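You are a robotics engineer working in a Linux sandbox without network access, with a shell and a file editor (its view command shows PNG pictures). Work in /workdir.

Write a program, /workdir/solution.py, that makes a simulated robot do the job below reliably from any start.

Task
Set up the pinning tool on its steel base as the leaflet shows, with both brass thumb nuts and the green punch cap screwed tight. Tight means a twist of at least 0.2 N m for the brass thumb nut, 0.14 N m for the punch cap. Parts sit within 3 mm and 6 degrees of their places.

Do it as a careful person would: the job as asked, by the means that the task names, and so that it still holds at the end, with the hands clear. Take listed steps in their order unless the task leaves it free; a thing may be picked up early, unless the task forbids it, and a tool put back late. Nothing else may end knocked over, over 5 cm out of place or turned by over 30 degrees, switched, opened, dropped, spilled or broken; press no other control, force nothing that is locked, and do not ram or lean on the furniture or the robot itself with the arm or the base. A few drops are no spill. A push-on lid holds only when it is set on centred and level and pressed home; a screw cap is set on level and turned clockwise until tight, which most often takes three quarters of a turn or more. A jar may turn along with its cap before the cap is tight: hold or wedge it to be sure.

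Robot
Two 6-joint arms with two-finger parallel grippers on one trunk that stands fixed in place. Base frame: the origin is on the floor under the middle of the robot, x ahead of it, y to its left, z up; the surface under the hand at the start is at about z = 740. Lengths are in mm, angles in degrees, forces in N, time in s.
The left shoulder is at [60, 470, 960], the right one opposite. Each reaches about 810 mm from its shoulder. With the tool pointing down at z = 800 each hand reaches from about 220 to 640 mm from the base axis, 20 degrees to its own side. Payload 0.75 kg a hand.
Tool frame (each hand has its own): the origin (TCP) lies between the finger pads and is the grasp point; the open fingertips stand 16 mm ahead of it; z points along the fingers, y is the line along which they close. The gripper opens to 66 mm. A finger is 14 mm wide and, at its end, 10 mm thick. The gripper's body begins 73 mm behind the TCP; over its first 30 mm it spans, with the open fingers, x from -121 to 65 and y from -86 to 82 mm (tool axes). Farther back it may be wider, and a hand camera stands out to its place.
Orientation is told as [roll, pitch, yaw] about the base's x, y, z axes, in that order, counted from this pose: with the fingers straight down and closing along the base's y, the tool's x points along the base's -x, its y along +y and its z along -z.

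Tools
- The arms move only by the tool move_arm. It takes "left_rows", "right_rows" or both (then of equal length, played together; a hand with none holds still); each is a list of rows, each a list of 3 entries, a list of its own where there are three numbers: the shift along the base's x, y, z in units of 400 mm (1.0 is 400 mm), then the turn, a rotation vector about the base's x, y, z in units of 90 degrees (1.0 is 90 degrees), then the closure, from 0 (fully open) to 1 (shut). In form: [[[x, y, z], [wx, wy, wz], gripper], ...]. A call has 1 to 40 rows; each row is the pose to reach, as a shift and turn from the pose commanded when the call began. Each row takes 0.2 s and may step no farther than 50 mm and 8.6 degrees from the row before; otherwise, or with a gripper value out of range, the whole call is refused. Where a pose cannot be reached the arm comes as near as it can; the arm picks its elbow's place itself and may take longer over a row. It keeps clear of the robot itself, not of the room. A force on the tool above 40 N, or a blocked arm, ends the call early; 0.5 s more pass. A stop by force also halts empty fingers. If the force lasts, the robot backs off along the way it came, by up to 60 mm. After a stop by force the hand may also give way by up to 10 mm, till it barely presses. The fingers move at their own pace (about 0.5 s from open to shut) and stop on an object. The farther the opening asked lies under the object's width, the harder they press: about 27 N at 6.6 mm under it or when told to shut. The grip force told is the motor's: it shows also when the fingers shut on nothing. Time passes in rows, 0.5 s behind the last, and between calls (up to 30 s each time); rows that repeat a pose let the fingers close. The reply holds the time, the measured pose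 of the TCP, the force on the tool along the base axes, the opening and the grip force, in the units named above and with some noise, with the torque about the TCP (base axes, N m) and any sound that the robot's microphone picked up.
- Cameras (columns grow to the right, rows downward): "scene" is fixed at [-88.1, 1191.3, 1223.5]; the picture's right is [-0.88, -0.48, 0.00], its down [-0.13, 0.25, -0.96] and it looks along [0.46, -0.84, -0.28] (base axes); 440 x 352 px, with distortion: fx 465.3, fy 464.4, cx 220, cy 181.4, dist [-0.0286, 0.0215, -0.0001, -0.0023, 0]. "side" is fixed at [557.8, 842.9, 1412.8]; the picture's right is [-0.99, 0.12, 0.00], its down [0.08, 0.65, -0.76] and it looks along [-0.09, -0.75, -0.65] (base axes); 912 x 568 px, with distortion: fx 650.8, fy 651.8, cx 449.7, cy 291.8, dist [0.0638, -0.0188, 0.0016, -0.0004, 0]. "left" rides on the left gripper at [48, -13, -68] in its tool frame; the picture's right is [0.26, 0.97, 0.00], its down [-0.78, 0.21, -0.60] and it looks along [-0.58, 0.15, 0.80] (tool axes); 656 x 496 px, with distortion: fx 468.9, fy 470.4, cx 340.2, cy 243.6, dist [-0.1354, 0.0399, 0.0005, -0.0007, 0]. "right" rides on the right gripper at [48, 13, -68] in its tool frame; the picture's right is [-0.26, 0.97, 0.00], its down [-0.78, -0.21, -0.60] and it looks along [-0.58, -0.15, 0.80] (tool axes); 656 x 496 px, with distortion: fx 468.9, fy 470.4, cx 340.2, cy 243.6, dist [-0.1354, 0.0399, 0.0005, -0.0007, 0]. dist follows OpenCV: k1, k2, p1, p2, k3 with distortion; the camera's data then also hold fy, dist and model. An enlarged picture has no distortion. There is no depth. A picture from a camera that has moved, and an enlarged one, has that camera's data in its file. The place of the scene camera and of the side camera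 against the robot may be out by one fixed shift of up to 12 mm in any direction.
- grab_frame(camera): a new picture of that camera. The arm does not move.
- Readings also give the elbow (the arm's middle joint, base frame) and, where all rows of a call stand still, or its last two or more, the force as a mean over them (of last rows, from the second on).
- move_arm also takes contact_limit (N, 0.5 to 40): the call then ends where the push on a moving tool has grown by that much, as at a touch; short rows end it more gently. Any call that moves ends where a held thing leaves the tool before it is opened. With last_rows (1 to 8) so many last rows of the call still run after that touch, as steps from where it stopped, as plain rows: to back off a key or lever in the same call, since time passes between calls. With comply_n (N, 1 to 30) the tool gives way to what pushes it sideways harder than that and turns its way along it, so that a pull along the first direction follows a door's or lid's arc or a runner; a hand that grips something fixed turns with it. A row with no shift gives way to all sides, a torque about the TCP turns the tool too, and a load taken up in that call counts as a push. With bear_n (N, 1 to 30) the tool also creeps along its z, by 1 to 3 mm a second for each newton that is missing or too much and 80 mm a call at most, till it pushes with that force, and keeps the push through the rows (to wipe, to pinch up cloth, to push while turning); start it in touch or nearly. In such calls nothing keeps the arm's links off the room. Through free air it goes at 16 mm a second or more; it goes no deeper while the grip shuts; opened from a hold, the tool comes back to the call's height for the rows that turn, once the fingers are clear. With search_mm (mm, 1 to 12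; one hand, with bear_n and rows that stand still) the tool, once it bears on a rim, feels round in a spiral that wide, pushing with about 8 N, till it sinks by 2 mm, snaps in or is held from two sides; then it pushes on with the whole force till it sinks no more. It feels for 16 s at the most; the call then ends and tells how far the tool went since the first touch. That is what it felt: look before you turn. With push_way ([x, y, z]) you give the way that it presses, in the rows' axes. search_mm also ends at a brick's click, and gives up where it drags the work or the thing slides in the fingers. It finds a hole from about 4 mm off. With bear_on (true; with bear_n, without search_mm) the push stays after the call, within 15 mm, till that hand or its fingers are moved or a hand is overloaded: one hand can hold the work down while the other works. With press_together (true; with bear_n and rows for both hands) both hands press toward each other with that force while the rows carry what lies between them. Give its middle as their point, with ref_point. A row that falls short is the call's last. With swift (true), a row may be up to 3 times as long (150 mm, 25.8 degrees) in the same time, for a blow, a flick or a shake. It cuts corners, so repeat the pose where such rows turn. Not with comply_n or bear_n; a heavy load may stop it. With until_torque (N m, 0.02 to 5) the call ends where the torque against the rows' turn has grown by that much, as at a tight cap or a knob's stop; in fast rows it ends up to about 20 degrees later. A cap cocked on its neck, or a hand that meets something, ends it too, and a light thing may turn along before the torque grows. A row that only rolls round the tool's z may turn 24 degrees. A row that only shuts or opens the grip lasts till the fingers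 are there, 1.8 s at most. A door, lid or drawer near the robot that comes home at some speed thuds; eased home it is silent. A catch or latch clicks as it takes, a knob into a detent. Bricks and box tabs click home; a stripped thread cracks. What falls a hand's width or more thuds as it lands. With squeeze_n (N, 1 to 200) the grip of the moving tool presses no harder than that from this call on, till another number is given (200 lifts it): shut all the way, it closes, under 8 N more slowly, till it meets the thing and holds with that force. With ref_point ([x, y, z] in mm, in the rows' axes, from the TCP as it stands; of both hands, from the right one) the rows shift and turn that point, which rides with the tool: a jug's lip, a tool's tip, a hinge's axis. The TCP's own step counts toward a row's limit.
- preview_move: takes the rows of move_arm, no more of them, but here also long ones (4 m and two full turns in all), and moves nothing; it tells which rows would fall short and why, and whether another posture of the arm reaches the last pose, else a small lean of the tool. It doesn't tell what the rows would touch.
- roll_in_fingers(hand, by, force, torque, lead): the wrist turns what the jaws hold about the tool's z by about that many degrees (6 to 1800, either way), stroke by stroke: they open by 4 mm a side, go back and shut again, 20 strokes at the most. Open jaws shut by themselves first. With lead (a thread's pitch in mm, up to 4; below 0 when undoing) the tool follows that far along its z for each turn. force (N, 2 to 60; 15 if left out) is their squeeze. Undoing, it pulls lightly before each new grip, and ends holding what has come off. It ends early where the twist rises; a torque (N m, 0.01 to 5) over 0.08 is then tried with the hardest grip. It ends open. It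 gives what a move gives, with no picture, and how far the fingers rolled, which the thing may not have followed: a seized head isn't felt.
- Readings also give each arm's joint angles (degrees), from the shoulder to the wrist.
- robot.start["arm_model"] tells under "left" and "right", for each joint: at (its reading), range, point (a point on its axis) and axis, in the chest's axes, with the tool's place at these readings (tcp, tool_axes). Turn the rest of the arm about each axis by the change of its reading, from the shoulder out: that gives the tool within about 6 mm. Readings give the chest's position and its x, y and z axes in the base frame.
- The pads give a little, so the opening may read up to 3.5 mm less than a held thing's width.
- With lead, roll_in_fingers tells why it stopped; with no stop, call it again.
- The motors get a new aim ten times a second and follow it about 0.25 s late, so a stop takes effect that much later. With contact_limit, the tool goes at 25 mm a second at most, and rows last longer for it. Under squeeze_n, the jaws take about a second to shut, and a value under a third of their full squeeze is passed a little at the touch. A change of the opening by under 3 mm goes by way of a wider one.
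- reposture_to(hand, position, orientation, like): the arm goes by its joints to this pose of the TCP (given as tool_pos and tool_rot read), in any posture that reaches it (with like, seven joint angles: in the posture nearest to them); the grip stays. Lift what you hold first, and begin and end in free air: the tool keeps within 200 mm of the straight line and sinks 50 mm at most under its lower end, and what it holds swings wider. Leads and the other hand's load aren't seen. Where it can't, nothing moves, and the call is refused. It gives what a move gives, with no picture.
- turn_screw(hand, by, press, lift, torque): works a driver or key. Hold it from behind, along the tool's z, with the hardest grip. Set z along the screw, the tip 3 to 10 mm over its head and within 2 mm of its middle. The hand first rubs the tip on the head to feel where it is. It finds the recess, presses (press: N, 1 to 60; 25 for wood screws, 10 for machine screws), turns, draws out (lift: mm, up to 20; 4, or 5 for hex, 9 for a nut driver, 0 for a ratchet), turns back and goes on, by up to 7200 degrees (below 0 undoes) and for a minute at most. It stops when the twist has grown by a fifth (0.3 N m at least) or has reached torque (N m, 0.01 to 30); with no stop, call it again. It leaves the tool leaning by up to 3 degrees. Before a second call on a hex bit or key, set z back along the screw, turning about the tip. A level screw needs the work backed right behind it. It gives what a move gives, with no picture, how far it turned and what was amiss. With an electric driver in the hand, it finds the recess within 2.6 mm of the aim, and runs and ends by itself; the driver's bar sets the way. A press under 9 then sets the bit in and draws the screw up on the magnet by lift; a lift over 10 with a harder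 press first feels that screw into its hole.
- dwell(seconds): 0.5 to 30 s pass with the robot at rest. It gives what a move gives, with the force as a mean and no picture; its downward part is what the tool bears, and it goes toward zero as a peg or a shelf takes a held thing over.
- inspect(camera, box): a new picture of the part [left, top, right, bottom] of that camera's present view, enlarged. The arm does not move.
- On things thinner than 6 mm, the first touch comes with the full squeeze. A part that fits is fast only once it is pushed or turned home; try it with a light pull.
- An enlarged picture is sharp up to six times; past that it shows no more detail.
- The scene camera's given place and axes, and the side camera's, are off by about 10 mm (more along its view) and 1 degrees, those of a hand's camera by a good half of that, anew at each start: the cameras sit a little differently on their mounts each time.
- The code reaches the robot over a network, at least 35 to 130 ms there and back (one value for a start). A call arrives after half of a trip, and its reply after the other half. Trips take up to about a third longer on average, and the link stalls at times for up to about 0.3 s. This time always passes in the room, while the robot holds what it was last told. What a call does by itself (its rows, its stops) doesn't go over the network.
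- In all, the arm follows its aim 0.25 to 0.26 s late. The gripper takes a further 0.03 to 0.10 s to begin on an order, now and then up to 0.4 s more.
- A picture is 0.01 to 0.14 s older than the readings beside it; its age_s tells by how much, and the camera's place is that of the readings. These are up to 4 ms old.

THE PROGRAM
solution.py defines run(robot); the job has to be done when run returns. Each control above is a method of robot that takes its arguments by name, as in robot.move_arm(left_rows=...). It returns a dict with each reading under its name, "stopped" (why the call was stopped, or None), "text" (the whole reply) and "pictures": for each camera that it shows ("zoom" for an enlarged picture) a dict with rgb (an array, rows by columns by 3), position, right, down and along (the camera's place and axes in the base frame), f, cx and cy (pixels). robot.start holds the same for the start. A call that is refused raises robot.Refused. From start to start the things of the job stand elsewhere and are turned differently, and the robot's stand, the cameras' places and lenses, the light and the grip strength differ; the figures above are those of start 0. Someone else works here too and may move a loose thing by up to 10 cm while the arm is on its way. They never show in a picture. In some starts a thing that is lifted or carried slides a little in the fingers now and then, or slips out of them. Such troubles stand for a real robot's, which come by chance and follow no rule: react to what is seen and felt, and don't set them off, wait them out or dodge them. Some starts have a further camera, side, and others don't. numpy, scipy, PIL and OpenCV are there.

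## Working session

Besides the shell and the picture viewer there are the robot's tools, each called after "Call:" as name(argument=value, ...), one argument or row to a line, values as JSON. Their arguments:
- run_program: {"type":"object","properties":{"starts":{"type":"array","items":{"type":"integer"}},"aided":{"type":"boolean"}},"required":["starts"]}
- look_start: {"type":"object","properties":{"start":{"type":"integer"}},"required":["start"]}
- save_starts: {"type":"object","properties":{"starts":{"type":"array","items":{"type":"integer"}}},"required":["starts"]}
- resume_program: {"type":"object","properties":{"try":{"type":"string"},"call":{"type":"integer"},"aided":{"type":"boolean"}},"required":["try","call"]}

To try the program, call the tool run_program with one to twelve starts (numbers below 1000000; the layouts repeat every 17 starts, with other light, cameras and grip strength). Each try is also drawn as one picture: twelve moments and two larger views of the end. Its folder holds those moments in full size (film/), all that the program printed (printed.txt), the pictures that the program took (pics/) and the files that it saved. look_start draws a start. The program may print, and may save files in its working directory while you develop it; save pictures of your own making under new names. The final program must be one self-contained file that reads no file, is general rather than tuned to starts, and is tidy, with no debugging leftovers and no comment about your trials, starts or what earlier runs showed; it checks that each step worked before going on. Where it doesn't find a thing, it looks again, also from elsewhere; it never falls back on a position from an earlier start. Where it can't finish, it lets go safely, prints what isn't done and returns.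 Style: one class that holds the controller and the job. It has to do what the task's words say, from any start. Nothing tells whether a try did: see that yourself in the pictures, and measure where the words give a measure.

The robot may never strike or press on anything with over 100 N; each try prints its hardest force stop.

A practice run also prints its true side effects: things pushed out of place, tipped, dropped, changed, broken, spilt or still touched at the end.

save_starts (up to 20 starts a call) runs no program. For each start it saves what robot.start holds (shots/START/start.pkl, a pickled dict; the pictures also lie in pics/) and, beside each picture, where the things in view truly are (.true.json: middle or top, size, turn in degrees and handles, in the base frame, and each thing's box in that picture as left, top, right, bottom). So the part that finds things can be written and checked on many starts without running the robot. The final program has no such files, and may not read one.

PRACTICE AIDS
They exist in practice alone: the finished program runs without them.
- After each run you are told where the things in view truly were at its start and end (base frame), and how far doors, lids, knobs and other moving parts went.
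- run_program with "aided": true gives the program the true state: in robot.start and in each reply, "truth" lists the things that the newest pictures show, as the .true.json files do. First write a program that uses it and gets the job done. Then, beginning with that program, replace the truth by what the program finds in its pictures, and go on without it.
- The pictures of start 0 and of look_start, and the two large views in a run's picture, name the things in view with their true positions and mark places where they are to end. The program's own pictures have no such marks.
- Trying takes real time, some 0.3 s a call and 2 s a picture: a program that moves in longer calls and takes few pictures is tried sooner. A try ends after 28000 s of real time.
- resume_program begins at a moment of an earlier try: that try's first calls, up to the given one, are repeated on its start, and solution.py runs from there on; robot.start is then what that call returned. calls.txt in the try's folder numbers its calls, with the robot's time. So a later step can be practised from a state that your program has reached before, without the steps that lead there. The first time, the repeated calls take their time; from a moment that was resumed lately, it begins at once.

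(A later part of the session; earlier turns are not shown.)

```bash
cd /workdir; cat src/b_shapes.py src/c_pictures.py
```

```text
# ---------------------------------------------------------------- shapes


def shape(boxes=(), turned=(), holes=(), lines=(), step=1.5):
    """Edges and solids of a thing.

    boxes: (x, y, length, width, bottom, top); turned: (x, y, [(radius, z), ...]) from the
    bottom up; holes: (x, y, radius, z, 1 on top or -1 below); lines: polylines facing up.
    An edge point is (place, its stretch of the edge, the normals of its two faces).
    """
    edges, flanks, solids = [], [], []

    def line(a, b, first, second):
        count = max(2, round(norm(b - a) / step))
        edges.extend([*(a + (b - a) * (i + 0.5) / count), *((b - a) / count), *first, *second] for i in range(count))

    def circle(x, y, radius, z, first, second):
        count = max(16, round(2 * np.pi * radius / step))
        for angle in np.arange(count) * 2 * np.pi / count:
            out = np.array([np.cos(angle), np.sin(angle), 0])
            edges.append([*([x, y, z] + radius * out), *(np.cross(Z, out) * 2 * np.pi * radius / count),
                          *(first[0] * out + first[1] * Z), *(second[0] * out + second[1] * Z)])

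    for x, y, length, width, bottom, top in boxes:
        middle, half = np.array([x, y, (bottom + top) / 2]), np.array([length, width, top - bottom]) / 2
        solids.append([0, *middle, *half])
        for along, u, v in ((X, Y, Z), (Y, Z, X), (Z, X, Y)):
            for a, b in ((u, v), (u, -v), (-u, v), (-u, -v)):
                line(middle + half * (a + b - along), middle + half * (a + b + along), a, b)
    for x, y, profile in turned:
        points = np.array([(0, profile[0][1]), *profile, (0, profile[-1][1])], float)
        runs = np.diff(points, axis=0)
        normals = np.c_[runs[:, 1], -runs[:, 0]] / norm(runs)[:, None]
        for i in range(1, len(runs)):
            circle(x, y, *points[i], normals[i - 1], normals[i])
            if runs[i, 1] > 0:
                radius, count = min(points[i:i + 2, 0]), max(1, round(runs[i, 1] / step))
                solids.append([1, x, y, points[i:i + 2, 1].mean(), radius, radius, runs[i, 1] / 2])
                flanks.extend([x, y, *(points[i] + runs[i] * (k + 0.5) / count), *(runs[i] / count)]
                              for k in range(count))
    for x, y, radius, z, up in holes:
        circle(x, y, radius, z, (0, up), (0, up))
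    for polyline in lines:
        for a, b in zip(polyline, polyline[1:]):
            line(np.array(a, float), np.array(b, float), Z, Z)
    edges, solids = np.array(edges), np.array(solids)
    low, high = edges[:, :3].min(0), edges[:, :3].max(0)
    return Record(edges=edges, flanks=np.reshape(flanks, (-1, 6)), solids=solids, round=not boxes,
                  middle=(low + high) / 2, size=high - low, radius=norm(edges[:, :3] - (low + high) / 2).max())


def both_sides(x, *rest):
    return [(-x, *rest), (x, *rest)]


def through(holes, thickness):
    return [(*hole, z, up) for hole in holes for z, up in ((0, -1), (thickness, 1))]


SHAPES = {
    "base": shape([(0, 0, 176, 92, 0, 20), *both_sides(75, -22, 14, 24, 20, 32)],
                  both_sides(56, -22, [(3.9, 20), (3.9, 54.3), (2.9, 56)])
                  + both_sides(22, -18, [(4, 20), (4, 27.7), (2.2, 29.7)]),
                  both_sides(68, 22, 7.2, 20, 1), step=3),
    "rack": shape([(0, 0, 180, 48, 0, 6), (0, 0, 156, 32, 6, 26)], holes=[(0, 0, 4.5, 26, 1)], step=3),
    "leaflet": shape([(0, 163, 420, 326, -110, 0)], step=50),
    "nest": shape([(0, 0, 84, 58, 0, 12)], holes=through([*both_sides(22, -15, 5.2), (0, 17, 9.2)], 12), step=2),
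    "bush": shape(turned=[(0, 0, [(7, 0), (8, 1), (8, 23), (7, 24)])], holes=through([(0, 0, 2.85)], 24)),
    "clamp": shape([(0, 0, 44, 20, 0, 9)], holes=through([(0, 0, 5.4)], 9)),
    "nut": shape(turned=[(0, 0, [(8, 0), (8, 5.5), (13.7, 5.5), (13.7, 13.6), (12.9, 15)])],
                 holes=through([(0, 0, 4.4)], 15)),
    "pillar": shape(turned=[(0, 0, [(4.9, 0), (6, 1.6), (6, 83.4), (4.9, 85)])]),
    "spring": shape(turned=[(0, 0, [(10.9, 0), (10.9, 40)])], holes=through([(0, 0, 6.75)], 40)),
    "bar": shape([(0, 0, 164, 44, 0, 14)], [(0, -8, [(11, 14), (11, 23), (10, 24)])],
                 through(both_sides(68, 0, 7), 14) + [(0, -8, 5.3, 24, 1)],
                 [[(23, 0.7, 14), (42.7, 0.7, 14), (34, -17.4, 14), (23, 0.7, 14)]], step=2.5),
    "punch": shape(turned=[(0, 0, [(1.8, 0), (1.8, 4.9), (3.95, 7.8), (3.95, 34), (7.4, 34), (7.4, 44)])]),
    "cap": shape(turned=[(0, 0, [(16, 0), (15.75, 21.7), (14.4, 23.4), (7.2, 23.4), (7.2, 34), (6.25, 35)])]),
}


def finger_corners(width, side):
    """The four corners at a finger's tip and the four 38 mm behind them, in the tool's frame."""
    sections = ((16.1, 8.3, -1.85, -0.07, 1.52), (-22, 15.2, -16.3, 4.08, 19.53))
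    return np.array([[(x, side * (width / 2 + y), z)
                      for x, y in ((front, inner), (front, outer), (back, outer), (back, inner))]
                     for z, front, back, inner, outer in sections])


def finger_outline(width, hand):
    """The fingers' outline as their own camera sees it, in the form of a shape."""
    rows = []
    for side in (-1, 1):
        tip, root = finger_corners(width, side)
        lines = [(tip[1], root[1], 20), (tip[0], tip[1], 2)]
        if width > 45 or (side > 0) == (hand == "left"):
            lines += [(tip[3], root[3], 20), (tip[0], tip[3], 6)]
        rows += [[*(a + (b - a) * (i + 0.5) / count), *((b - a) / count), *X, *X]
                 for a, b, count in lines for i in range(count)]
    return Record(edges=np.array(rows), flanks=np.zeros((0, 6)), solids=np.zeros((0, 7)), middle=0 * Z)


def behind_fingers(width, eye, points, margin=0.8):
    """Which of the points (tool frame) the fingers hide from the eye."""
    covered = np.zeros(len(points), bool)
    for side in (-1, 1):
        root = np.array([[(x, side * (width / 2 + y), z) for x, y in ((r, inner), (r, 60), (-r, 60), (-r, inner))]
                         for z, r, inner in ((-22, 16, 4.2), (-50, 24, 7))])
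        for tip, base in (finger_corners(width, side), root):
            normals = np.vstack([np.cross(base - tip, np.roll(base, 1, 0) - base), Z, Z])
            anchors = np.vstack([tip, tip[0], base[0]])
            normals *= np.sign(((anchors - (tip + base).mean(0) / 2) * normals).sum(1))[:, None] / norm(normals)[:, None]
            gap, rate = ((anchors - eye) * normals).sum(1) + margin, (points - eye) @ normals.T + 1e-9
            enter = np.where(rate < 0, gap / rate, 0).max(1)
            covered |= enter < np.minimum(np.where(rate > 0, gap / rate, 1).min(1), 1)
    return covered


def hidden(solids, eye, points, margin=-0.25):
    """Which of the points the boxes and upright cylinders hide from the eye."""
    ray = (points - eye)[:, None] + 1e-9
    start, half, is_round = eye - solids[:, 1:4], solids[:, 4:] + margin, solids[:, 0] > 0
    a, b = (-half - start) / ray, (half - start) / ray
    near, far = np.minimum(a, b), np.maximum(a, b)
    square, cross = (ray[..., :2] ** 2).sum(-1), (ray[..., :2] * start[:, :2]).sum(-1)
    root = np.sqrt(np.maximum(cross**2 - square * ((start[:, :2] ** 2).sum(1) - half[:, 0] ** 2), 0))
    enter = np.maximum(near[..., 2], np.where(is_round, (-cross - root) / square, near[..., :2].max(-1)))
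    leave = np.minimum(far[..., 2], np.where(is_round, (root - cross) / square, far[..., :2].min(-1)))
    return ((enter < leave) & (leave > 0) & (enter < 1)).any(1)


def distance(solids, points):
    """Signed distance from each point to the nearest of the solids."""
    nearest = np.inf
    for is_round, *middle, length, width, height in solids:
        x, y, z = np.moveaxis(np.abs(points - middle), -1, 0)
        beyond = np.array([np.hypot(x, y) - length, z - height] if is_round else [x - length, y - width, z - height])
        outside = np.sqrt(np.square(np.maximum(beyond, 0)).sum(0))
        nearest = np.minimum(nearest, outside + np.minimum(beyond.max(0), 0))
    return nearest


def part_balls(form):
    """A part as balls (x, y, z, radius): its edges, thinned out."""
    points = np.vstack([form.edges[:, :3], form.flanks[:, [0, 1, 3]]])
    points = points[np.unique(np.round(points / 12), axis=0, return_index=True)[1]]
    return np.c_[points, np.full(len(points), 3.0)]


def outline(form, eye):
    """Points of the edges and of the silhouette seen from the eye, and their stretches; blunt edges count less."""
    edges = form.edges
    sight = (eye - edges[:, :3]) / norm(eye - edges[:, :3])[:, None]
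    faces = np.array([(sight * edges[:, 6:9]).sum(1), (sight * edges[:, 9:]).sum(1)]) > 0.03
    faint = faces.all(0) & (np.abs((edges[:, 6:9] * edges[:, 9:]).sum(1) - 0.74) < 0.24)
    edges = np.c_[edges[:, :3], edges[:, 3:6] * np.where(faint, 0.3, 1)[:, None]][faces.any(0)]
    x, y, radius, z, widen, rise = form.flanks.T
    cosine = (radius + widen / rise * (eye[2] - z)) / (np.hypot(eye[0] - x, eye[1] - y) + 1e-9)
    for side in (-1, 1):
        angle = np.arctan2(eye[1] - y, eye[0] - x) + side * np.arccos(np.clip(cosine, -1, 1))
        c, s = np.cos(angle), np.sin(angle)
        flank = np.c_[x + radius * c, y + radius * s, z, widen * c, widen * s, rise]
        edges = np.vstack([edges, flank[np.abs(cosine) < 0.95]])
    edges = edges[~hidden(form.solids, eye, edges[:, :3])]
    return edges[:, :3], edges[:, 3:]


# ---------------------------------------------------------------- pictures

GOOD_FIT = 0.5


def camera_pose(picture):
    left, _, right = np.linalg.svd(np.array([picture["right"], picture["down"], picture["along"]], float).T)
    T = pose(picture["position"])
    T[:3, :3] = left @ right
    return T


def edge_field(rgb):
    """The colour structure tensor, scaled by the local brightness."""
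    image = cv2.GaussianBlur(rgb.astype(np.float32), (0, 0), 0.8)
    gx, gy = cv2.Scharr(image, -1, 1, 0) / 32, cv2.Scharr(image, -1, 0, 1) / 32
    total = np.ones((1, 3), np.float32)
    scale = (cv2.GaussianBlur(cv2.transform(image, total / 3), (0, 0), 8) + 40) ** -2
    return cv2.merge([cv2.transform(product, total) * scale for product in (gx * gx, gx * gy, gy * gy)])


def project(view, points):
    plane = points[..., :2] / np.maximum(points[..., 2:], 1.0)
    a, b = plane[..., 0], plane[..., 1]
    k1, k2, p1, p2 = view.dist[:4]
    r2 = np.minimum(a * a + b * b, 2.0)
    gain = 1 + k1 * r2 + k2 * r2 * r2
    bent = [a * gain + 2 * p1 * a * b + p2 * (r2 + 2 * a * a), b * gain + p1 * (r2 + 2 * b * b) + 2 * p2 * a * b]
    return np.stack(bent, -1) * view.focal + view.centre


def rays(view, pixels):
    points = np.c_[(pixels - view.centre) / view.focal, np.ones(len(pixels))]
    for _ in range(6):
        points[:, :2] += (pixels - project(view, points)) / view.focal
    return points


def in_picture(view, pixels, border=3):
    return ((pixels > border) & (pixels < view.size - 1 - border)).all(-1)


def edge_strength(view, pixels, normals, interpolation=cv2.INTER_CUBIC):
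    """Contrast across the given normals at pixels of the form (edge point, sample, 2)."""
    field = cv2.remap(view.field, pixels.astype(np.float32), None, interpolation)
    a, b = normals[..., :1], normals[..., 1:]
    across = field[..., 0] * a * a + 2 * field[..., 1] * a * b + field[..., 2] * b * b
    return np.sqrt(np.maximum(3 * across - 2 * (field[..., 0] + field[..., 2]), 0))


def nearby_edges(view, pixels, normals, reach):
    """Offsets and qualities of the four strongest edges along each normal."""
    steps = np.arange(-reach - 1, reach + 1.01, 0.5)
    strength = edge_strength(view, pixels[:, None] + steps[:, None] * normals[:, None], normals)
    before, middle, after = strength[:, :-2], strength[:, 1:-1], strength[:, 2:]
    peaks = np.where((middle > before) & (middle >= after), middle, 0)
    best = np.argsort(-peaks, 1)[:, :4]
    before, peaks, after = (np.take_along_axis(array, best, 1) for array in (before, peaks, after))
    fine = 0.25 * (before - after) / np.minimum(before - 2 * peaks + after, -1e-9) * (peaks > 0)
    return steps[1:-1][best] + fine, np.clip((peaks - 0.012) / 0.05, 0, 1)


def trace(view, form, C, covered):
    """The outline of a shape at the camera-frame pose C, as far as the picture can show it."""
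    points, stretches = outline(form, inv(C)[:3, 3])
    seen = apply(C, points)
    pixels = project(view, seen)
    tangents = project(view, apply(C, points + stretches)) - pixels
    lengths = norm(tangents) + 1e-9
    keep = in_picture(view, pixels) & (seen[:, 2] > 20)
    keep[keep] = ~covered(seen[keep])
    normals = np.c_[tangents[:, 1], -tangents[:, 0]] / lengths[:, None]
    return Record(points=points[keep], pixels=pixels[keep], normals=normals[keep], lengths=lengths[keep],
                  share=keep.sum() / max(len(keep), 1))


def pixel_rates(view, C, line):
    """How far each outline point moves along its normal for a twist of the shape."""
    seen = apply(C, line.points)
    rates = np.stack([((project(view, seen + 0.05 * axis) - line.pixels) * line.normals).sum(1) / 0.05
                      for axis in C[:3, :3].T], 1)
    return np.c_[rates, np.cross(line.points, rates)]


def coarse_offsets(view, line, rates, covariance, window):
    """Searches shifts and the two next likeliest deformations for the best lie of an outline."""
    values, vectors = np.linalg.eigh(covariance)
    modes = rates @ vectors * np.sqrt(np.maximum(values, 0))
    modes -= line.normals @ np.linalg.lstsq(line.normals, modes, rcond=None)[0]
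    modes, sizes, _ = np.linalg.svd(modes / np.sqrt(len(modes)), full_matrices=False)
    modes *= np.sqrt(len(modes))
    amounts = [np.linspace(-2.2, 2.2, 2 * min(int(size / 1.5), 5) + 1) * size * (size > 1.5) for size in sizes[:2]]
    steps = np.arange(-window, window + 1, max(2, window / 22))
    shifts = np.stack(np.meshgrid(steps, steps), -1).reshape(-1, 2)
    every = slice(None, None, len(modes) // 70 + 1)
    soft = Record(field=cv2.GaussianBlur(view.field, (0, 0), 1.8) * 2) if window > 25 else view
    best = (-1, None)
    for bend in (a * modes[:, 0] + b * modes[:, 1] for a in amounts[0] for b in amounts[1]):
        pixels = (line.pixels + bend[:, None] * line.normals)[every, None] + shifts
        strength = np.minimum(edge_strength(soft, pixels, line.normals[every], cv2.INTER_LINEAR) / 0.07, 1)
        support = np.average(strength, 0, line.lengths[every]) - 0.05 * norm(shifts) / window
        if support.max() > best[0]:
            best = (support.max(), bend + line.normals @ shifts[support.argmax()])
    return best[1]


def fit(view, form, expected, covariance, covered):
    """Fits a shape to the edges near its expected camera-frame pose; None if it is out of sight."""
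    C, line = expected, trace(view, form, expected, covered)
    if len(line.points) < 12:
        return None
    rates = pixel_rates(view, C, line)
    reach = np.clip(2.5 * np.sqrt(np.percentile(((rates @ covariance) * rates).sum(1), 80)), 3, 80)
    if reach > 8:
        wanted = coarse_offsets(view, line, rates, covariance, reach)
        C = C @ twist(np.linalg.solve(covariance @ rates.T @ rates + np.eye(6), covariance @ rates.T @ wanted))
        reach = np.clip(np.ptp(line.pixels, axis=0).max() / 12, 4, min(reach, 16))
    for reach in np.geomspace(reach, 2, 2 + int(reach > 4) + int(reach > 8)):
        line = trace(view, form, C, covered)
        if len(line.points) < 12:
            return None
        offsets, quality = nearby_edges(view, line.pixels, line.normals, reach)
        rates, moved, step = pixel_rates(view, C, line), untwist(inv(expected) @ C), np.zeros(6)
        for scale in np.geomspace(reach * 0.6, max(reach * 0.25, 0.6), 6):
            miss = offsets - (rates @ step)[:, None]
            belief = quality * np.exp(-0.5 * (miss / scale) ** 2)
            belief /= belief.sum(1, keepdims=True) + 0.25
            # Errors of neighbouring edge points are alike: 10 pixels of edge count as one reading.
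            weighted = rates.T * np.minimum(line.lengths / 10, 1) / scale**2
            information = (weighted * belief.sum(1)) @ rates
            pull = weighted @ (belief * offsets).sum(1) + information @ moved
            step = np.linalg.solve(covariance @ information + np.eye(6), covariance @ pull) - moved
        C = C @ twist(step)
    support = (quality * np.exp(-0.5 * (miss / 0.9) ** 2)).max(1)
    return Record(pose=C, score=np.average(support, weights=line.lengths), share=line.share, line=line,
                  length=line.lengths.sum(), information=information, pull=pull)


def edge_pixels(view):
    """The crests of the picture's edges, and a neighbour along the edge for each."""
    xx, xy, yy = cv2.split(view.field)
    strength = np.sqrt(np.hypot(xx - yy, 2 * xy))
    rows, columns = np.nonzero(strength[2:-2, 2:-2] > 0.028)
    rows, columns = rows + 2, columns + 2
    angle = 0.5 * np.arctan2(2 * xy[rows, columns], (xx - yy)[rows, columns])
    du, dv = np.round(np.cos(angle)).astype(int), np.round(np.sin(angle)).astype(int)
    crest = strength[rows, columns] > np.maximum(strength[rows + dv, columns + du], strength[rows - dv, columns - du])
    pixels = np.c_[columns, rows][crest].astype(float)
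    return pixels, pixels + np.c_[-np.sin(angle), np.cos(angle)][crest]


HUES = {"orange": (-15, 27), "yellow": (27, 75), "green": (75, 165), "mat": (165, 208), "blue": (208, 255)}


def colour_masks(rgb):
    hue, saturation, value = cv2.split(cv2.cvtColor(cv2.blur(rgb, (2, 2)).astype(np.float32), cv2.COLOR_RGB2HSV))
    hue = (hue + 15) % 360 - 15
    vivid = (saturation > 0.24) & (saturation * value > 11)
    masks = {name: vivid & (hue >= low) & (hue < high) for name, (low, high) in HUES.items()}
    masks["grey"], masks["brass"] = ~vivid, vivid & (hue > 15) & (hue < 140)
    return masks


def vote(form, rest, edges, count):
    """The likeliest table poses of a shape, by letting level edges vote for its place and turn."""
    points, stretches = outline(form, apply(inv(rest), np.array([[1.0, 2, 3000]]))[0])
    points, stretches = apply(rest, points), stretches @ rest[:3, :3].T
    level = np.abs(stretches[:, 2]) < 0.2 * norm(stretches)
    every = slice(None, None, level.sum() // 70 + 1)
    points, stretches = points[level][every], stretches[level][every]
    cell = np.clip(form.radius / 18, 2.5, 5)
    turns = 1 if form.round and abs(rest[2, 2]) > 0.9 else int(np.clip(form.radius * 1.5, 36, 72))
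    hits = edges.foot[:, None] + edges.slope[:, None] * points[:, 2:]
    yaw = edges.angle[:, None] - np.arctan2(stretches[:, 1], stretches[:, 0])
    arm = (points[:, 0] + 1j * points[:, 1]) * np.exp(1j * yaw)
    arm = np.stack([arm.real, arm.imag], -1)
    low = edges.foot.min(0) - 30
    size = ((edges.foot.max(0) + 30 - low) / cell).astype(int) + 1
    outward = (points[:, :2] - points[:, :2].mean(0)) / np.ptp(points[:, :2], axis=0)
    sides = np.round(np.arctan2(outward[:, 1], outward[:, 0]) * 2 / np.pi) % 4
    centres, angles = np.stack([hits - arm, hits + arm]), np.stack([yaw, yaw + np.pi])
    index = np.clip(np.round((centres - low) / cell).astype(int), 0, size - 1)
    flat = (np.round(angles / (2 * np.pi) * turns).astype(int) % turns * size[0] + index[..., 0]) * size[1]
    flat, tally = flat + index[..., 1], np.zeros((turns, *size), np.float32)
    # The four sides of the shape are counted apart, so that one long line cannot outvote a whole outline.
    for side in (sides == number for number in np.unique(sides)):
        votes = np.zeros((turns, *size), np.float32)
        np.add.at(votes.ravel(), flat[..., side].ravel(), np.float32(1 / side.sum()))
        for layer in votes:
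            cv2.GaussianBlur(layer, (3, 3), 0, layer)
        for k in range(turns):
            tally[k] += np.sqrt(np.sqrt(2 * votes[k] + votes[k - 1] + votes[(k + 1) % turns]))
    found = []
    for _ in range(count):
        k, i, j = np.unravel_index(tally.argmax(), tally.shape)
        found.append(pose([*(low + cell * np.array([i, j])), 0]) @ spin(Z, 360 * k / turns) @ rest)
        near = round(max(8, form.radius / 4) / cell)
        tally[np.arange(k - 3, k + 4) % turns, max(i - near, 0):i + near + 1, max(j - near, 0):j + near + 1] = 0
    return found
```

```bash
cd /workdir; cat src/d_job.py src/e_find.py
```

```text
# ---------------------------------------------------------------- what the parts are and where they go

KINDS = {"leaflet": (1, "grey"), "rack": (1, "blue"), "base": (1, "grey"), "nest": (1, "orange"),
         "bush": (1, "brass"), "clamp": (2, "grey"), "nut": (2, "brass"), "pillar": (2, "grey"),
         "spring": (2, "yellow"), "bar": (1, "grey"), "punch": (1, "grey"), "cap": (1, "green")}
LANDMARKS = ("base", "rack", "bar", "nest")
SMALL_PARTS = ("spring", "cap", "nut", "bush", "clamp", "punch")
UPRIGHT = np.eye(4)


def tipped(kind, axis, degrees):
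    """The pose in which a part, tipped by this angle, rests on the table with its middle over the origin."""
    form, T = SHAPES[kind], spin(axis, degrees)
    return pose([*-apply(T, form.middle[None])[0, :2], -apply(T, form.edges[:, :3])[:, 2].min()]) @ T


# How a thing can rest on the table; the first way is the one in which it is laid out.
RESTS = {kind: [UPRIGHT] for kind in KINDS}
RESTS.update({kind: [tipped(kind, axis, degrees) for degrees in angles] for kind, axis, angles in (
    ("bush", Y, (0, 90)), ("clamp", X, (0, 90)), ("nut", Y, (0, 90, 180, 44)), ("pillar", Y, (90, 0)),
    ("spring", Y, (0, 90)), ("punch", Y, (82.2, 180)), ("cap", Y, (0, 90)))})
REVERSIBLE = ("bush", "pillar", "spring")

# Ways to hold a part: the point held, the closing axis (None: any across a round part), the
# width there, how far the fingertips go below that point, and a penalty.
GRIPS = {
    "nest": [((x, 0, 7), Y, 58, 5, abs(x) / 4) for x in (0, -24, 24)],
    "bush": [((0, 0, 19.5), None, 16, 5.5, 0), ((0, 0, 12), None, 16, 3, 4), ((0, 0, 12), Z, 24, 3, 4)],
    "clamp": [((0, 0, 5.5), Y, 20, 4, 0), ((0, 0, 5.5), X, 44, 4, 1)],
    "nut": [((0, 0, 9.5), None, 27.6, 6.5, 0)],
    "pillar": [((0, 0, 62), None, 12, 14, 0), ((0, 0, 76), None, 12, 8, 4)],
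    "spring": [((0, 0, 29), None, 21.8, 12, 0), ((0, 0, 33), None, 21.8, 4, 4)],
    "bar": [((0, 0, 8), Y, 44, 6, 0), ((0, -8, 20), None, 20, 4.5, 12)],
    "punch": [((0, 0, 40), None, 14.8, 6, 0)],
    "cap": [((0, 0, 14), None, 31.6, 9, 0)],
}
LEANS = np.arange(-44, 53, 4)
PAD = np.array([(x, 0, z) for x in np.linspace(-6, 8, 8) for z in np.linspace(-10, 16, 27)])
STANDOFF, RELEASE = 50, 9
SYMMETRIES = {kind: np.array([spin(Z, yaw) for yaw in range(0, 360, 15 if form.round else 180 if kind == "clamp" else 360)])
              for kind, form in SHAPES.items()}

# The leaflet's steps: the kind of part, what it sits on and its place there, how far above that
# place it meets each pin or hole, and how far above it the part is let go.
STEPS = [Record(kind=kind, support=support, place=(x, y, z), entries=entries, release=release)
         for kind, support, xs, y, z, entries, release in (
             ("nest", "base", [0], -3, 20, [9.7], 0),
             ("bush", "nest", [0], 17, 0, [12], 0),
             ("clamp", "base", [-56, 56], -22, 32, [24], 0),
             ("nut", "base", [-56, 56], -22, 41, [15], 7),
             ("pillar", "base", [-68, 68], 22, 5, [15], 0),
             ("spring", "base", [-68, 68], 22, 20, [70], 0),
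             ("bar", "base", [0], 22, 60, [30], 0),
             ("punch", "bar", [0], -8, -10, [34], 7),
             ("cap", "bar", [0], -8, 14, [20, 10], 4.5))
         for x in xs]
SCREWS = {"nut": Record(point=(0, 0, 13.5), dip=6, width=27.6, opening=43, tight=0.2),
          "cap": Record(point=(0, 0, 17), dip=9, width=31.6, opening=47, tight=0.14)}
PATIENCE = 6

# Hand poses for looking over the table: x, y toward the arm's own side, z, yaw and lean in degrees.
SURVEYS = [[(330, 560, 970, -85, 0), (570, 580, 965, -85, 0), (480, 400, 970, -5, 0), (520, 280, 955, -150, 0),
            (420, 330, 960, -85, 0), (430, 160, 965, -20, -5), (350, 120, 960, -75, 0)],
           [(330, 480, 965, 0, -10), (560, 500, 955, -20, 5), (560, 420, 955, -120, 0), (400, 560, 960, -120, 0),
            (280, 300, 965, 0, -12), (520, 200, 955, -70, 5), (280, 110, 965, -10, -12), (400, 250, 955, 80, 0)]]
PARK = (300, 540, 1020, 0, 0)


class Trouble(Exception):
    """A step did not go as planned."""


class PinningToolJob:
    """Controller for both arms, the estimate of the scene, and the steps of the leaflet."""

    def __init__(self, robot):
        self.robot = robot
        self.table = 740.0
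        self.arms, self.views, self.guesses, self.planned = {}, [], [], []
        for index, hand in enumerate(HANDS):
            tool = self.tool_reading(robot.start, hand)
            mount = inv(tool) @ camera_pose(robot.start["pictures"][hand])
            q = inverse(hand, tool)
            self.arms[hand] = Record(q=q, aim=q, command=q, q_seen=q, bias=np.zeros(6),
                                     closure=0.0, width=OPEN, told_mount=mount, mount=mount, offset=np.zeros(6),
                                     wander=np.zeros(6), slot=1 + 18 * index, held=None, parked=False,
                                     synced=False, angles=robot.start[hand + "_joint angles"], force=np.zeros(3))
        self.things = [Record(name=f"{kind} {number + 1}" if count > 1 else kind, kind=kind, form=SHAPES[kind],
                              pose=None, last=None, holder=None, placed=None, score=0, doubted=False, lost=False)
                       for kind, (count, _) in KINDS.items() for number in range(count)]
        for index, thing in enumerate(self.things):
            thing.slot = slice(37 + 6 * index, 43 + 6 * index)
        self.reset_covariance()

    def of(self, kind):
        return [thing for thing in self.things if thing.kind == kind]

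    def known(self):
        return [thing for thing in self.things if thing.pose is not None]

    def log(self, *words):
        pass

    # ------------------------------------------------------------ the estimate

    def reset_covariance(self):
        """State: table height; per arm joint offsets, their wander and the camera mount; all things."""
        arm = np.r_[np.radians([1.5, 1.2, 1.2, 3, 2, 2]), [WANDER] * 6, [0.4] * 3, [0.15 * DEG] * 3]
        self.covariance = np.diag(np.r_[0.5, arm, arm, np.zeros(6 * len(self.things))] ** 2)
        for thing in self.known():
            if thing.kind != "pillar":
                self.set_down(thing, thing.pose, spread(30, 0.1, 0.1, 5))

    def derive(self, thing, T, rates, covariance):
        """Gives a thing a new pose, whose error follows the state by these rates and has a part of its own."""
        change = np.eye(len(self.covariance))
        change[thing.slot] = rates
        thing.pose, self.covariance = T, change @ self.covariance @ change.T
        self.covariance[thing.slot, thing.slot] += covariance

    def set_down(self, thing, T, covariance, support=None):
        """Sets a thing on the table or on a support, with an uncertainty told along the world's axes."""
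        own, rates = own_axes(T), np.zeros((6, len(self.covariance)))
        if support is None:
            rates[:, 0] = own[:, 2]
        else:
            rates[:, support.slot] = adjoint(inv(T) @ support.pose)
        self.derive(thing, T, rates, own @ covariance @ own.T)
        if thing.kind == "rack":
            for pillar, x in zip(self.of("pillar"), (-58, 58)):
                self.set_down(pillar, T @ pose([x, 0, 6]), spread(0.3, 0.2, 0.6, 1), thing)

    def jog(self):
        """Work on the tool may have shifted the base, the bar or a single part a little, with what is on it."""
        fitted = [thing for thing in self.things if thing.placed]
        groups = [(thing, [], spread(0.2, 0.2, 0.5, 0.4)) for thing in fitted]
        groups += [(self.of("base")[0], fitted, spread(0.6, 0, 0, 0.3))]
        groups += [(bar, [thing for thing in fitted if thing.placed.support == "bar"], spread(0.6, 0.2, 0, 0.3))
                   for bar in self.of("bar") if bar.placed]
        for carrier, riders, covariance in groups:
            rates = np.zeros((len(self.covariance), 6))
            for thing in (carrier, *riders):
                rates[thing.slot] = adjoint(inv(thing.pose) @ carrier.pose)
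            self.covariance += rates @ covariance @ rates.T

    def tool(self, hand, q=None):
        """Where the tool truly is at these joint readings."""
        arm = self.arms[hand]
        return forward(hand, (arm.q if q is None else q) + arm.offset + arm.wander)

    def joints_for(self, hand, T):
        """The joint readings at which the tool truly has this pose."""
        return inverse(hand, T) - self.arms[hand].offset - self.arms[hand].wander

    def place_of(self, thing):
        return self.tool(thing.holder) @ thing.pose if thing.holder else thing.pose

    def on_tool(self, hand, q, frame):
        """The pose of a frame that rides with the tool, and how its error depends on the state."""
        arm = self.arms[hand]
        tool, points, axes = chain(hand, q + arm.offset + arm.wander)
        joints = adjoint(inv(tool @ frame)) @ np.c_[np.cross(points, axes), axes].T
        rates = np.zeros((6, len(self.covariance)))
        rates[:, arm.slot:arm.slot + 12] = np.c_[joints, joints]
        return tool @ frame, rates

    def camera(self, view):
        arm = self.arms[view.hand]
        T, rates = self.on_tool(view.hand, view.q, arm.mount)
        rates[:, arm.slot + 12:arm.slot + 18] = np.eye(6)
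        return T, rates

    def correct(self, rates, result):
        """Kalman update with the information that a fit has gained."""
        shared = self.covariance @ rates.T
        gain = shared @ inv(np.eye(6) + result.information @ rates @ shared)
        change = gain @ result.pull
        self.covariance -= gain @ result.information @ shared.T
        self.covariance = (self.covariance + self.covariance.T) / 2
        self.table += change[0]
        for arm in self.arms.values():
            offset, wander, mount = change[arm.slot:arm.slot + 18].reshape(3, 6)
            arm.offset, arm.wander, arm.mount = arm.offset + offset, arm.wander + wander, arm.mount @ twist(mount)
        for thing in self.known():
            thing.pose = thing.pose @ twist(change[thing.slot])

    def let_wander(self, hand, q):
        """Part of the joints' error is new after a change of posture."""
        arm = self.arms[hand]
        kept = 0.95 * np.exp(-norm(q - arm.q_seen) / (30 * DEG))
        part = slice(arm.slot + 6, arm.slot + 12)
        self.covariance[part] *= kept
        self.covariance[:, part] *= kept
        self.covariance[part, part] += (1 - kept**2) * WANDER**2 * np.eye(6)
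        arm.wander, arm.q_seen = arm.wander * kept, q

    # ------------------------------------------------------------ seeing

    def make_view(self, hand, picture):
        arm = self.arms[hand]
        return Record(hand=hand, width=arm.width, q=inverse(hand, camera_pose(picture) @ inv(arm.told_mount)),
                      field=edge_field(picture["rgb"]), colours=colour_masks(picture["rgb"]),
                      size=np.array(picture["rgb"].shape[1::-1]),
                      focal=np.array([picture["f"], picture.get("fy", picture["f"])]),
                      centre=np.array([picture["cx"], picture["cy"]]), dist=picture.get("dist", np.zeros(5)))

    def take_view(self, hand):
        view = self.make_view(hand, self.robot.grab_frame(camera=hand)["pictures"][hand])
        self.arms[hand].q = view.q
        return view

    def cover(self, view, apart=(), margin=0.5):
        """A test of which camera-frame points lie behind the fingers or behind other things."""
        mount, camera = self.arms[view.hand].mount, self.camera(view)[0]
        others = [(thing.form, inv(thing.pose) @ (mount if thing.holder else camera)) for thing in self.known()
                  if all(thing is not other for other in apart) and thing.holder in (None, view.hand)]

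        def covered(points):
            result = behind_fingers(view.width, mount[:3, 3], apply(mount, points), margin + 0.3)
            for form, T in others:
                local, eye = apply(T, points), T[:3, 3]
                near = norm(np.cross(local - eye, form.middle - eye)) < (form.radius + 4) * norm(local - eye)
                if near.any():
                    result[near] |= hidden(form.solids, eye, local[near], margin)
            return result
        return covered

    def expect(self, view, thing):
        """A thing's pose in the camera's frame, and how its error depends on the state."""
        arm = self.arms[view.hand]
        camera, rates = self.camera(view)
        if thing.holder:
            camera, rates[:, arm.slot:arm.slot + 12] = arm.mount, 0
        C = inv(camera) @ thing.pose
        rates = -adjoint(inv(C)) @ rates
        rates[:, thing.slot] += np.eye(6)
        return C, rates

    def sight(self, view, thing, C, covariance):
        """The fit of a thing's shape, or None if too little of it can be in view."""
        middle = apply(C, thing.form.middle[None])[0]
        if (np.abs(middle[:2]) > middle[2] * np.array([0.9, 0.65]) + 1.4 * thing.form.radius).any():
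            return None
        result = fit(view, thing.form, C, covariance, self.cover(view, [thing]))
        return result if result and result.length > 60 and (result.share > 0.3 or result.length > 400) else None

    def track(self, view, thing, doubts=()):
        """Refines a thing's pose in a view; a doubt (a wider spread) is taken up if the fit gains clearly by it."""
        C, rates = self.expect(view, thing)
        covariance = rates @ self.covariance @ rates.T
        best, taken = self.sight(view, thing, C, covariance), 0
        for doubt in doubts if best else ():
            result = self.sight(view, thing, C, covariance + doubt)
            if result and result.score > max(GOOD_FIT, best.score + 0.07):
                self.log("doubt", thing.name, best and best.score, result.score, untwist(inv(C) @ result.pose) * [1, 1, 1, 57, 57, 57])
                best, taken = result, doubt
        thing.score = best.score if best else 0
        if thing.score > GOOD_FIT:
            self.covariance[thing.slot, thing.slot] += taken
            self.correct(rates, best)
            thing.doubted = False
        elif best and best.score < 0.3 and (best.share > 0.6 and best.length > 120 or best.length > 600):
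            self.log("doubted", thing.name, best.score, best.share, best.length)
            thing.doubted = True

    def absorb(self, view, doubts=None):
        """Refines the estimate with every known thing in the view; doubts are given by name."""
        self.let_wander(view.hand, view.q)
        for thing in sorted(self.known(), key=lambda thing: (not thing.holder, -thing.form.radius)):
            thing.score = 0
            if thing.kind != "leaflet" and thing.holder in (None, view.hand):
                self.track(view, thing, (doubts or {}).get(thing.name, ()))

    def calibrate_mount(self, views):
        """Finds how a camera sits on its hand from the outline of the fingers."""
        arm = self.arms[views[0].hand]
        doubt = adjoint(arm.told_mount) @ spread(5.5, 5.5, 0.6, 0.6) @ adjoint(arm.told_mount).T
        best = (0, arm.told_mount)
        for first in range(len(views)):
            C, covariance, scores = inv(arm.told_mount), doubt, []
            for view in views[first:] + views[:first]:
                result = fit(view, finger_outline(view.width, view.hand), C, covariance,
                             lambda points: np.zeros(len(points), bool))
                scores.append(result.score if result else 0)
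                if scores[-1] > 0.6:
                    C, covariance = result.pose, inv(inv(covariance) + 0.2 * result.information)
            best = max(best, (np.mean(scores), inv(C)), key=lambda entry: entry[0])
            if min(scores) > 0.75:
                break
        arm.mount = best[1]
        return best[0]

    # ------------------------------------------------------------ finding things

    def loose_edges(self, views, apart=()):
        """By colour, the edges on the mat that no known thing explains, as rays and directions over the table."""
        rows = []
        for view in views:
            pixels, neighbours = edge_pixels(view)
            near = {name: cv2.blur(mask.astype(np.float32), (41, 41) if name == "mat" else (7, 7))[
                pixels[:, 1].astype(int), pixels[:, 0].astype(int)] > 0.15 for name, mask in view.colours.items()}
            camera, ray = self.camera(view)[0], rays(view, pixels)
            way = ray @ camera[:3, :3].T
            depth = (self.table - camera[2, 3]) / np.minimum(way[:, 2], -0.05)
            foot = camera[:2, 3] + way[:, :2] * depth[:, None]
            along = np.cross(np.cross(ray, rays(view, neighbours)) @ camera[:3, :3].T, Z)
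            keep = near["mat"] & (depth < 520) & (np.abs(foot - [520, 80]) < [380, 640]).all(1)
            keep[keep] = ~self.cover(view, apart, 2.0)((ray * depth[:, None])[keep])
            rows.append(np.c_[foot, way[:, :2] / way[:, 2:], np.arctan2(along[:, 1], along[:, 0]), depth,
                              np.transpose(list(near.values()))][keep])
        rows, edges = np.vstack(rows), {}
        for column, name in enumerate(views[0].colours):
            own = rows[rows[:, 6 + column] > 0]
            # Where edges crowd, as in clutter, each counts less, and most of them are left out.
            cells, crowd = tuple(((own[:, :2] - [140, -560]) / 5).astype(int).T), np.zeros((153, 257))
            np.add.at(crowd, cells, np.sqrt(own[:, 5]))
            weight = np.sqrt(own[:, 5]) / (cv2.GaussianBlur(crowd, (0, 0), 4)[cells] + 20)
            chosen = np.searchsorted(np.cumsum(weight), np.arange(0.5, weight.sum() - 1, max(weight.sum() / 6000, 0.1)))
            edges[name] = Record(foot=own[chosen, :2], slope=own[chosen, 2:4], angle=own[chosen, 4])
        return edges

    @staticmethod
    def colour_share(view, kind, result):
        pixels = result.line.pixels
        inner = np.vstack([pixels + (pixels.mean(0) - pixels) * depth for depth in (0.1, 0.25)]).round().astype(int)
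        return view.colours[KINDS[kind][1]][inner[:, 1], inner[:, 0]].mean()

    def judge(self, thing, T, views):
        """Tries a pose for a thing in several views; gives the support for it and the refined pose."""
        own = own_axes(T)
        covariance = own @ spread(3, 0.1, 0.1, min(8, 250 / thing.form.radius)) @ own.T
        scores, weights, colours, first = [], [], [], None
        for view in sorted(views, key=lambda view: norm(self.camera(view)[0][:3, 3] - T[:3, 3])):
            camera, rates = self.camera(view)
            C = inv(camera) @ T
            rates = adjoint(inv(C)) @ rates
            noise = rates @ self.covariance @ rates.T
            result = self.sight(view, thing, C, covariance + noise)
            if result is None or (not scores and result.share < 0.4):
                continue
            first = first or result
            scores.append(result.score)
            weights.append(result.share * np.sqrt(result.length))
            colours.append(self.colour_share(view, thing.kind, result))
            if result.score > 0.45:
                step = covariance @ inv(np.eye(6) + result.information @ (covariance + noise))
                T, covariance = T @ twist(step @ result.pull), covariance - step @ result.information @ covariance
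            if len(scores) == 6 or (len(scores) == 2 and max(scores) < 0.4):
                break
        if not scores:
            return Record(thing=thing, pose=T, score=0, views=0, colour=0, share=0)
        return Record(thing=thing, pose=T, score=np.average(scores, weights=weights), views=len(scores),
                      colour=np.average(colours, weights=weights), share=first.share, seen=first.pose)

    def candidates(self, thing, views, edges, count):
        """Judged poses for a thing; one that has got lost may have fallen over."""
        edges, poses = edges[KINDS[thing.kind][1]], [] if thing.last is None else [thing.last]
        if len(edges.foot) > 10:
            poses += [raised(T, self.table) for rest in RESTS[thing.kind][:None if thing.lost else 1]
                      for T in vote(thing.form, rest, edges, count)]
        return [self.judge(thing, T, views) for T in poses]

    def mat_seen(self, views, places):
        """For places on the table: whether a view shows bare mat there, and whether any shows them at all."""
        points = np.c_[places, np.full(len(places), self.table)]
        bare, shown = np.zeros((2, len(points)), bool)
        for view in views:
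            seen, mount = apply(inv(self.camera(view)[0]), points), self.arms[view.hand].mount
            pixels = project(view, seen)
            clear = in_picture(view, pixels) & (seen[:, 2] > 20) & (norm(seen) < 650)
            clear[clear] = ~behind_fingers(view.width, mount[:3, 3], apply(mount, seen[clear]))
            mat = cv2.blur(view.colours["mat"].astype(np.float32), (5, 5)) > 0.9
            bare[clear] |= mat[pixels[clear, 1].round().astype(int), pixels[clear, 0].round().astype(int)]
            shown |= clear
        return bare, shown

    def remember(self, views):
        """Keeps of these views what tells where the mat is bare."""
        self.views += [Record(**{**vars(view), "field": None, "colours": {"mat": view.colours["mat"]}}) for view in views]

    def find_leaflet(self, views):
        """The standing leaflet covers an oblong of the mat that is bare in front and at both sides."""
        cell, grid = 4, np.mgrid[200:1000:4, -500:700:4]
        bare, shown = self.mat_seen(views, grid.reshape(2, -1).T)
        evidence = (1.5 * bare - 0.5 * shown).astype(np.float32).reshape(grid.shape[1:])
        offsets = np.mgrid[-65:66, -65:66] * cell
        best = (0.7, None)
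        for yaw in np.arange(-20, 20.1, 1):
            depth, aside = np.tensordot(rot(-yaw * DEG * Z)[:2, :2], offsets, 1)
            inside = (depth > 0) & (depth < 100) & (np.abs(aside) < 210)
            around = (depth > -24) & (depth < 100) & (np.abs(aside) < 234) & ~inside
            kernel = around / around.sum() - 2 * inside / inside.sum()
            match = cv2.filter2D(evidence, -1, kernel.astype(np.float32), borderType=cv2.BORDER_CONSTANT)
            if match.max() > best[0]:
                best = (match.max(), pose([*grid.reshape(2, -1)[:, match.argmax()], self.table]) @ spin(Z, yaw - 90))
        if best[1] is not None:
            self.set_down(self.of("leaflet")[0], best[1] @ spin(X, 54), spread(1, 1, 0.1, 0.1))

    def find_landmark(self, views):
        """Starts off an arm's calibration with one large thing, found in a single view."""
        best = Record(merit=0)
        for view in views:
            edges = self.loose_edges([view], self.things)
            for kind in LANDMARKS:
                for found in self.candidates(self.of(kind)[0], [view], edges, 2):
                    found.view, found.merit = view, found.score * found.share**0.5 * (found.colour > 0.4)
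                    best = max(best, found, key=lambda entry: entry.merit)
            if best.merit > 0.72:
                break
        if best.merit < 0.5:
            return 0
        if best.thing.pose is None:
            self.set_down(best.thing, best.pose, spread(40, 0.1, 0.1, 8))
        expected, rates = self.expect(best.view, best.thing)
        information = inv(spread(1.5, 3, 1, 1))
        self.correct(rates, Record(information=information, pull=information @ untwist(inv(expected) @ best.seen)))
        for view in sorted(views, key=lambda view: norm(view.q - best.view.q)):
            self.absorb(view)
        return best.merit

    def missing(self, kinds):
        return [thing for thing in self.things if thing.pose is None and thing.kind in kinds]

    def find_things(self, views, voters, kinds):
        """Looks for the missing things of these kinds; the best supported find claims its place first."""
        wanted = {thing.kind: thing for thing in self.missing(kinds)}
        if not wanted:
            return
        edges = self.loose_edges(voters)
        finds = [found for kind, thing in wanted.items()
                 for found in self.candidates(thing, views, edges, 3 if kind in LANDMARKS else 6)]
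        for found in sorted(finds, key=lambda found: -found.score):
            missing = self.missing([found.thing.kind])
            middle = apply(found.pose, found.thing.form.middle[None])
            free = all(distance(other.form.solids, apply(inv(other.pose), middle))[0] > 9
                       for other in self.known() if not other.holder)
            if missing and free and found.score > 0.42 and found.colour > 0.4:
                self.log('find', found.thing.kind, found.pose[:2, 3], found.score, found.colour, found.views)
                if found.score > 0.56 and found.views > 1:
                    self.set_down(missing[0], found.pose, spread(2, 0.1, 0.1, min(3, 100 / found.thing.form.radius)))
                else:
                    self.guesses.append(found)
        self.guesses = [found for found in self.guesses if self.missing([found.thing.kind])]

    def interpret(self, views):
        """Finds what is still missing in a set of views, refining the calibration as things turn up."""
        by_hand = [[view for view in views if view.hand == hand] for hand in HANDS]
        for voters in (views, *by_hand, views):
            for kinds in (LANDMARKS, SMALL_PARTS):
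                before = len(self.known())
                if voters:
                    self.find_things(views, voters, kinds)
                if len(self.known()) > before:
                    for view in views:
                        self.absorb(view)

    def survey(self):
        """Looks over the table with both hands till every thing is found and both arms are calibrated."""
        views, started = [], set()
        for number, poses in enumerate(SURVEYS):
            for hand in HANDS:
                own = []
                for entry in poses:
                    self.travel(hand, self.mirrored(hand, entry), OPEN)
                    own.append(self.take_view(hand))
                if number == 0:
                    self.set_fingers(hand, 26)
                    self.log("mount", self.calibrate_mount([own[0], self.take_view(hand), own[3], own[4]]))
                if hand in started or self.find_landmark(own[::-1]):
                    started.add(hand)
                views += own
            usable = [view for view in views if view.hand in started]
            if usable:
                self.find_leaflet(usable)
                self.interpret(usable)
                self.reset_covariance()
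                for view in sorted(usable, key=lambda view: abs(self.camera(view)[0][1, 3])):
                    self.absorb(view)
                self.find_leaflet(usable)
            if len(started) == 2 and not self.missing(KINDS):
                break
        self.remember(views)
        self.log("survey", [thing.name for thing in self.missing(KINDS)], [np.degrees(arm.offset) for arm in self.arms.values()])
        if len(started) < 2 or self.missing(["base", "leaflet"]):
            raise Trouble("the base or the leaflet is not found")

    def near_stations(self, thing, T):
        """Hand poses from which a part lying at T is seen from near by."""
        options = self.picks(thing, T)[:1] if thing.kind in GRIPS else []
        stations = [(option.hand, T @ option.flip @ option.grip @ pose(-back * Z))
                    for option in options for back in (130, 90)]
        return [(hand, tool) for hand, tool in stations if within_limits(self.joints_for(hand, tool), 2 * DEG)
                and self.clearance(tool[None], hand_balls(hand, OPEN))[0] > 12]

    def search(self, thing):
        """Looks again for a part: closely at whatever may be it, else from where its last place is seen best."""
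        if thing.pose is not None:
            thing.last, thing.pose, thing.lost = thing.pose, None, True
        near, thing.doubted = self.of("base")[0].pose if thing.last is None else thing.last, False

        def off_centre(station):
            hand, T = station
            return norm((inv(T @ self.arms[hand].mount) @ near)[:3, 3] - [0, -60, 300])

        stations = [(hand, self.mirrored(hand, entry)) for entries in SURVEYS for entry in entries for hand in HANDS]
        stations.sort(key=off_centre)
        views, tried = [], []
        while stations and thing.pose is None:
            guesses = [found for found in self.guesses if found.thing.kind == thing.kind and len(tried) < 6
                       and all(norm(found.pose[:3, 3] - place) > 25 for place in tried)]
            if guesses:
                thing.last = max(guesses, key=lambda found: found.score).pose
                tried.append(thing.last[:3, 3])
            for hand, T in self.near_stations(thing, thing.last) if guesses else [stations.pop(0)]:
                self.travel(hand, T, OPEN)
                views.append(self.take_view(hand))
                self.absorb(views[-1])
            if len(views) > 1:
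                self.find_things(views, views[-2:], [thing.kind])
        self.log("search", thing.name, len(views), thing.pose is not None and thing.pose[:3, 3])
        self.remember(views)
```

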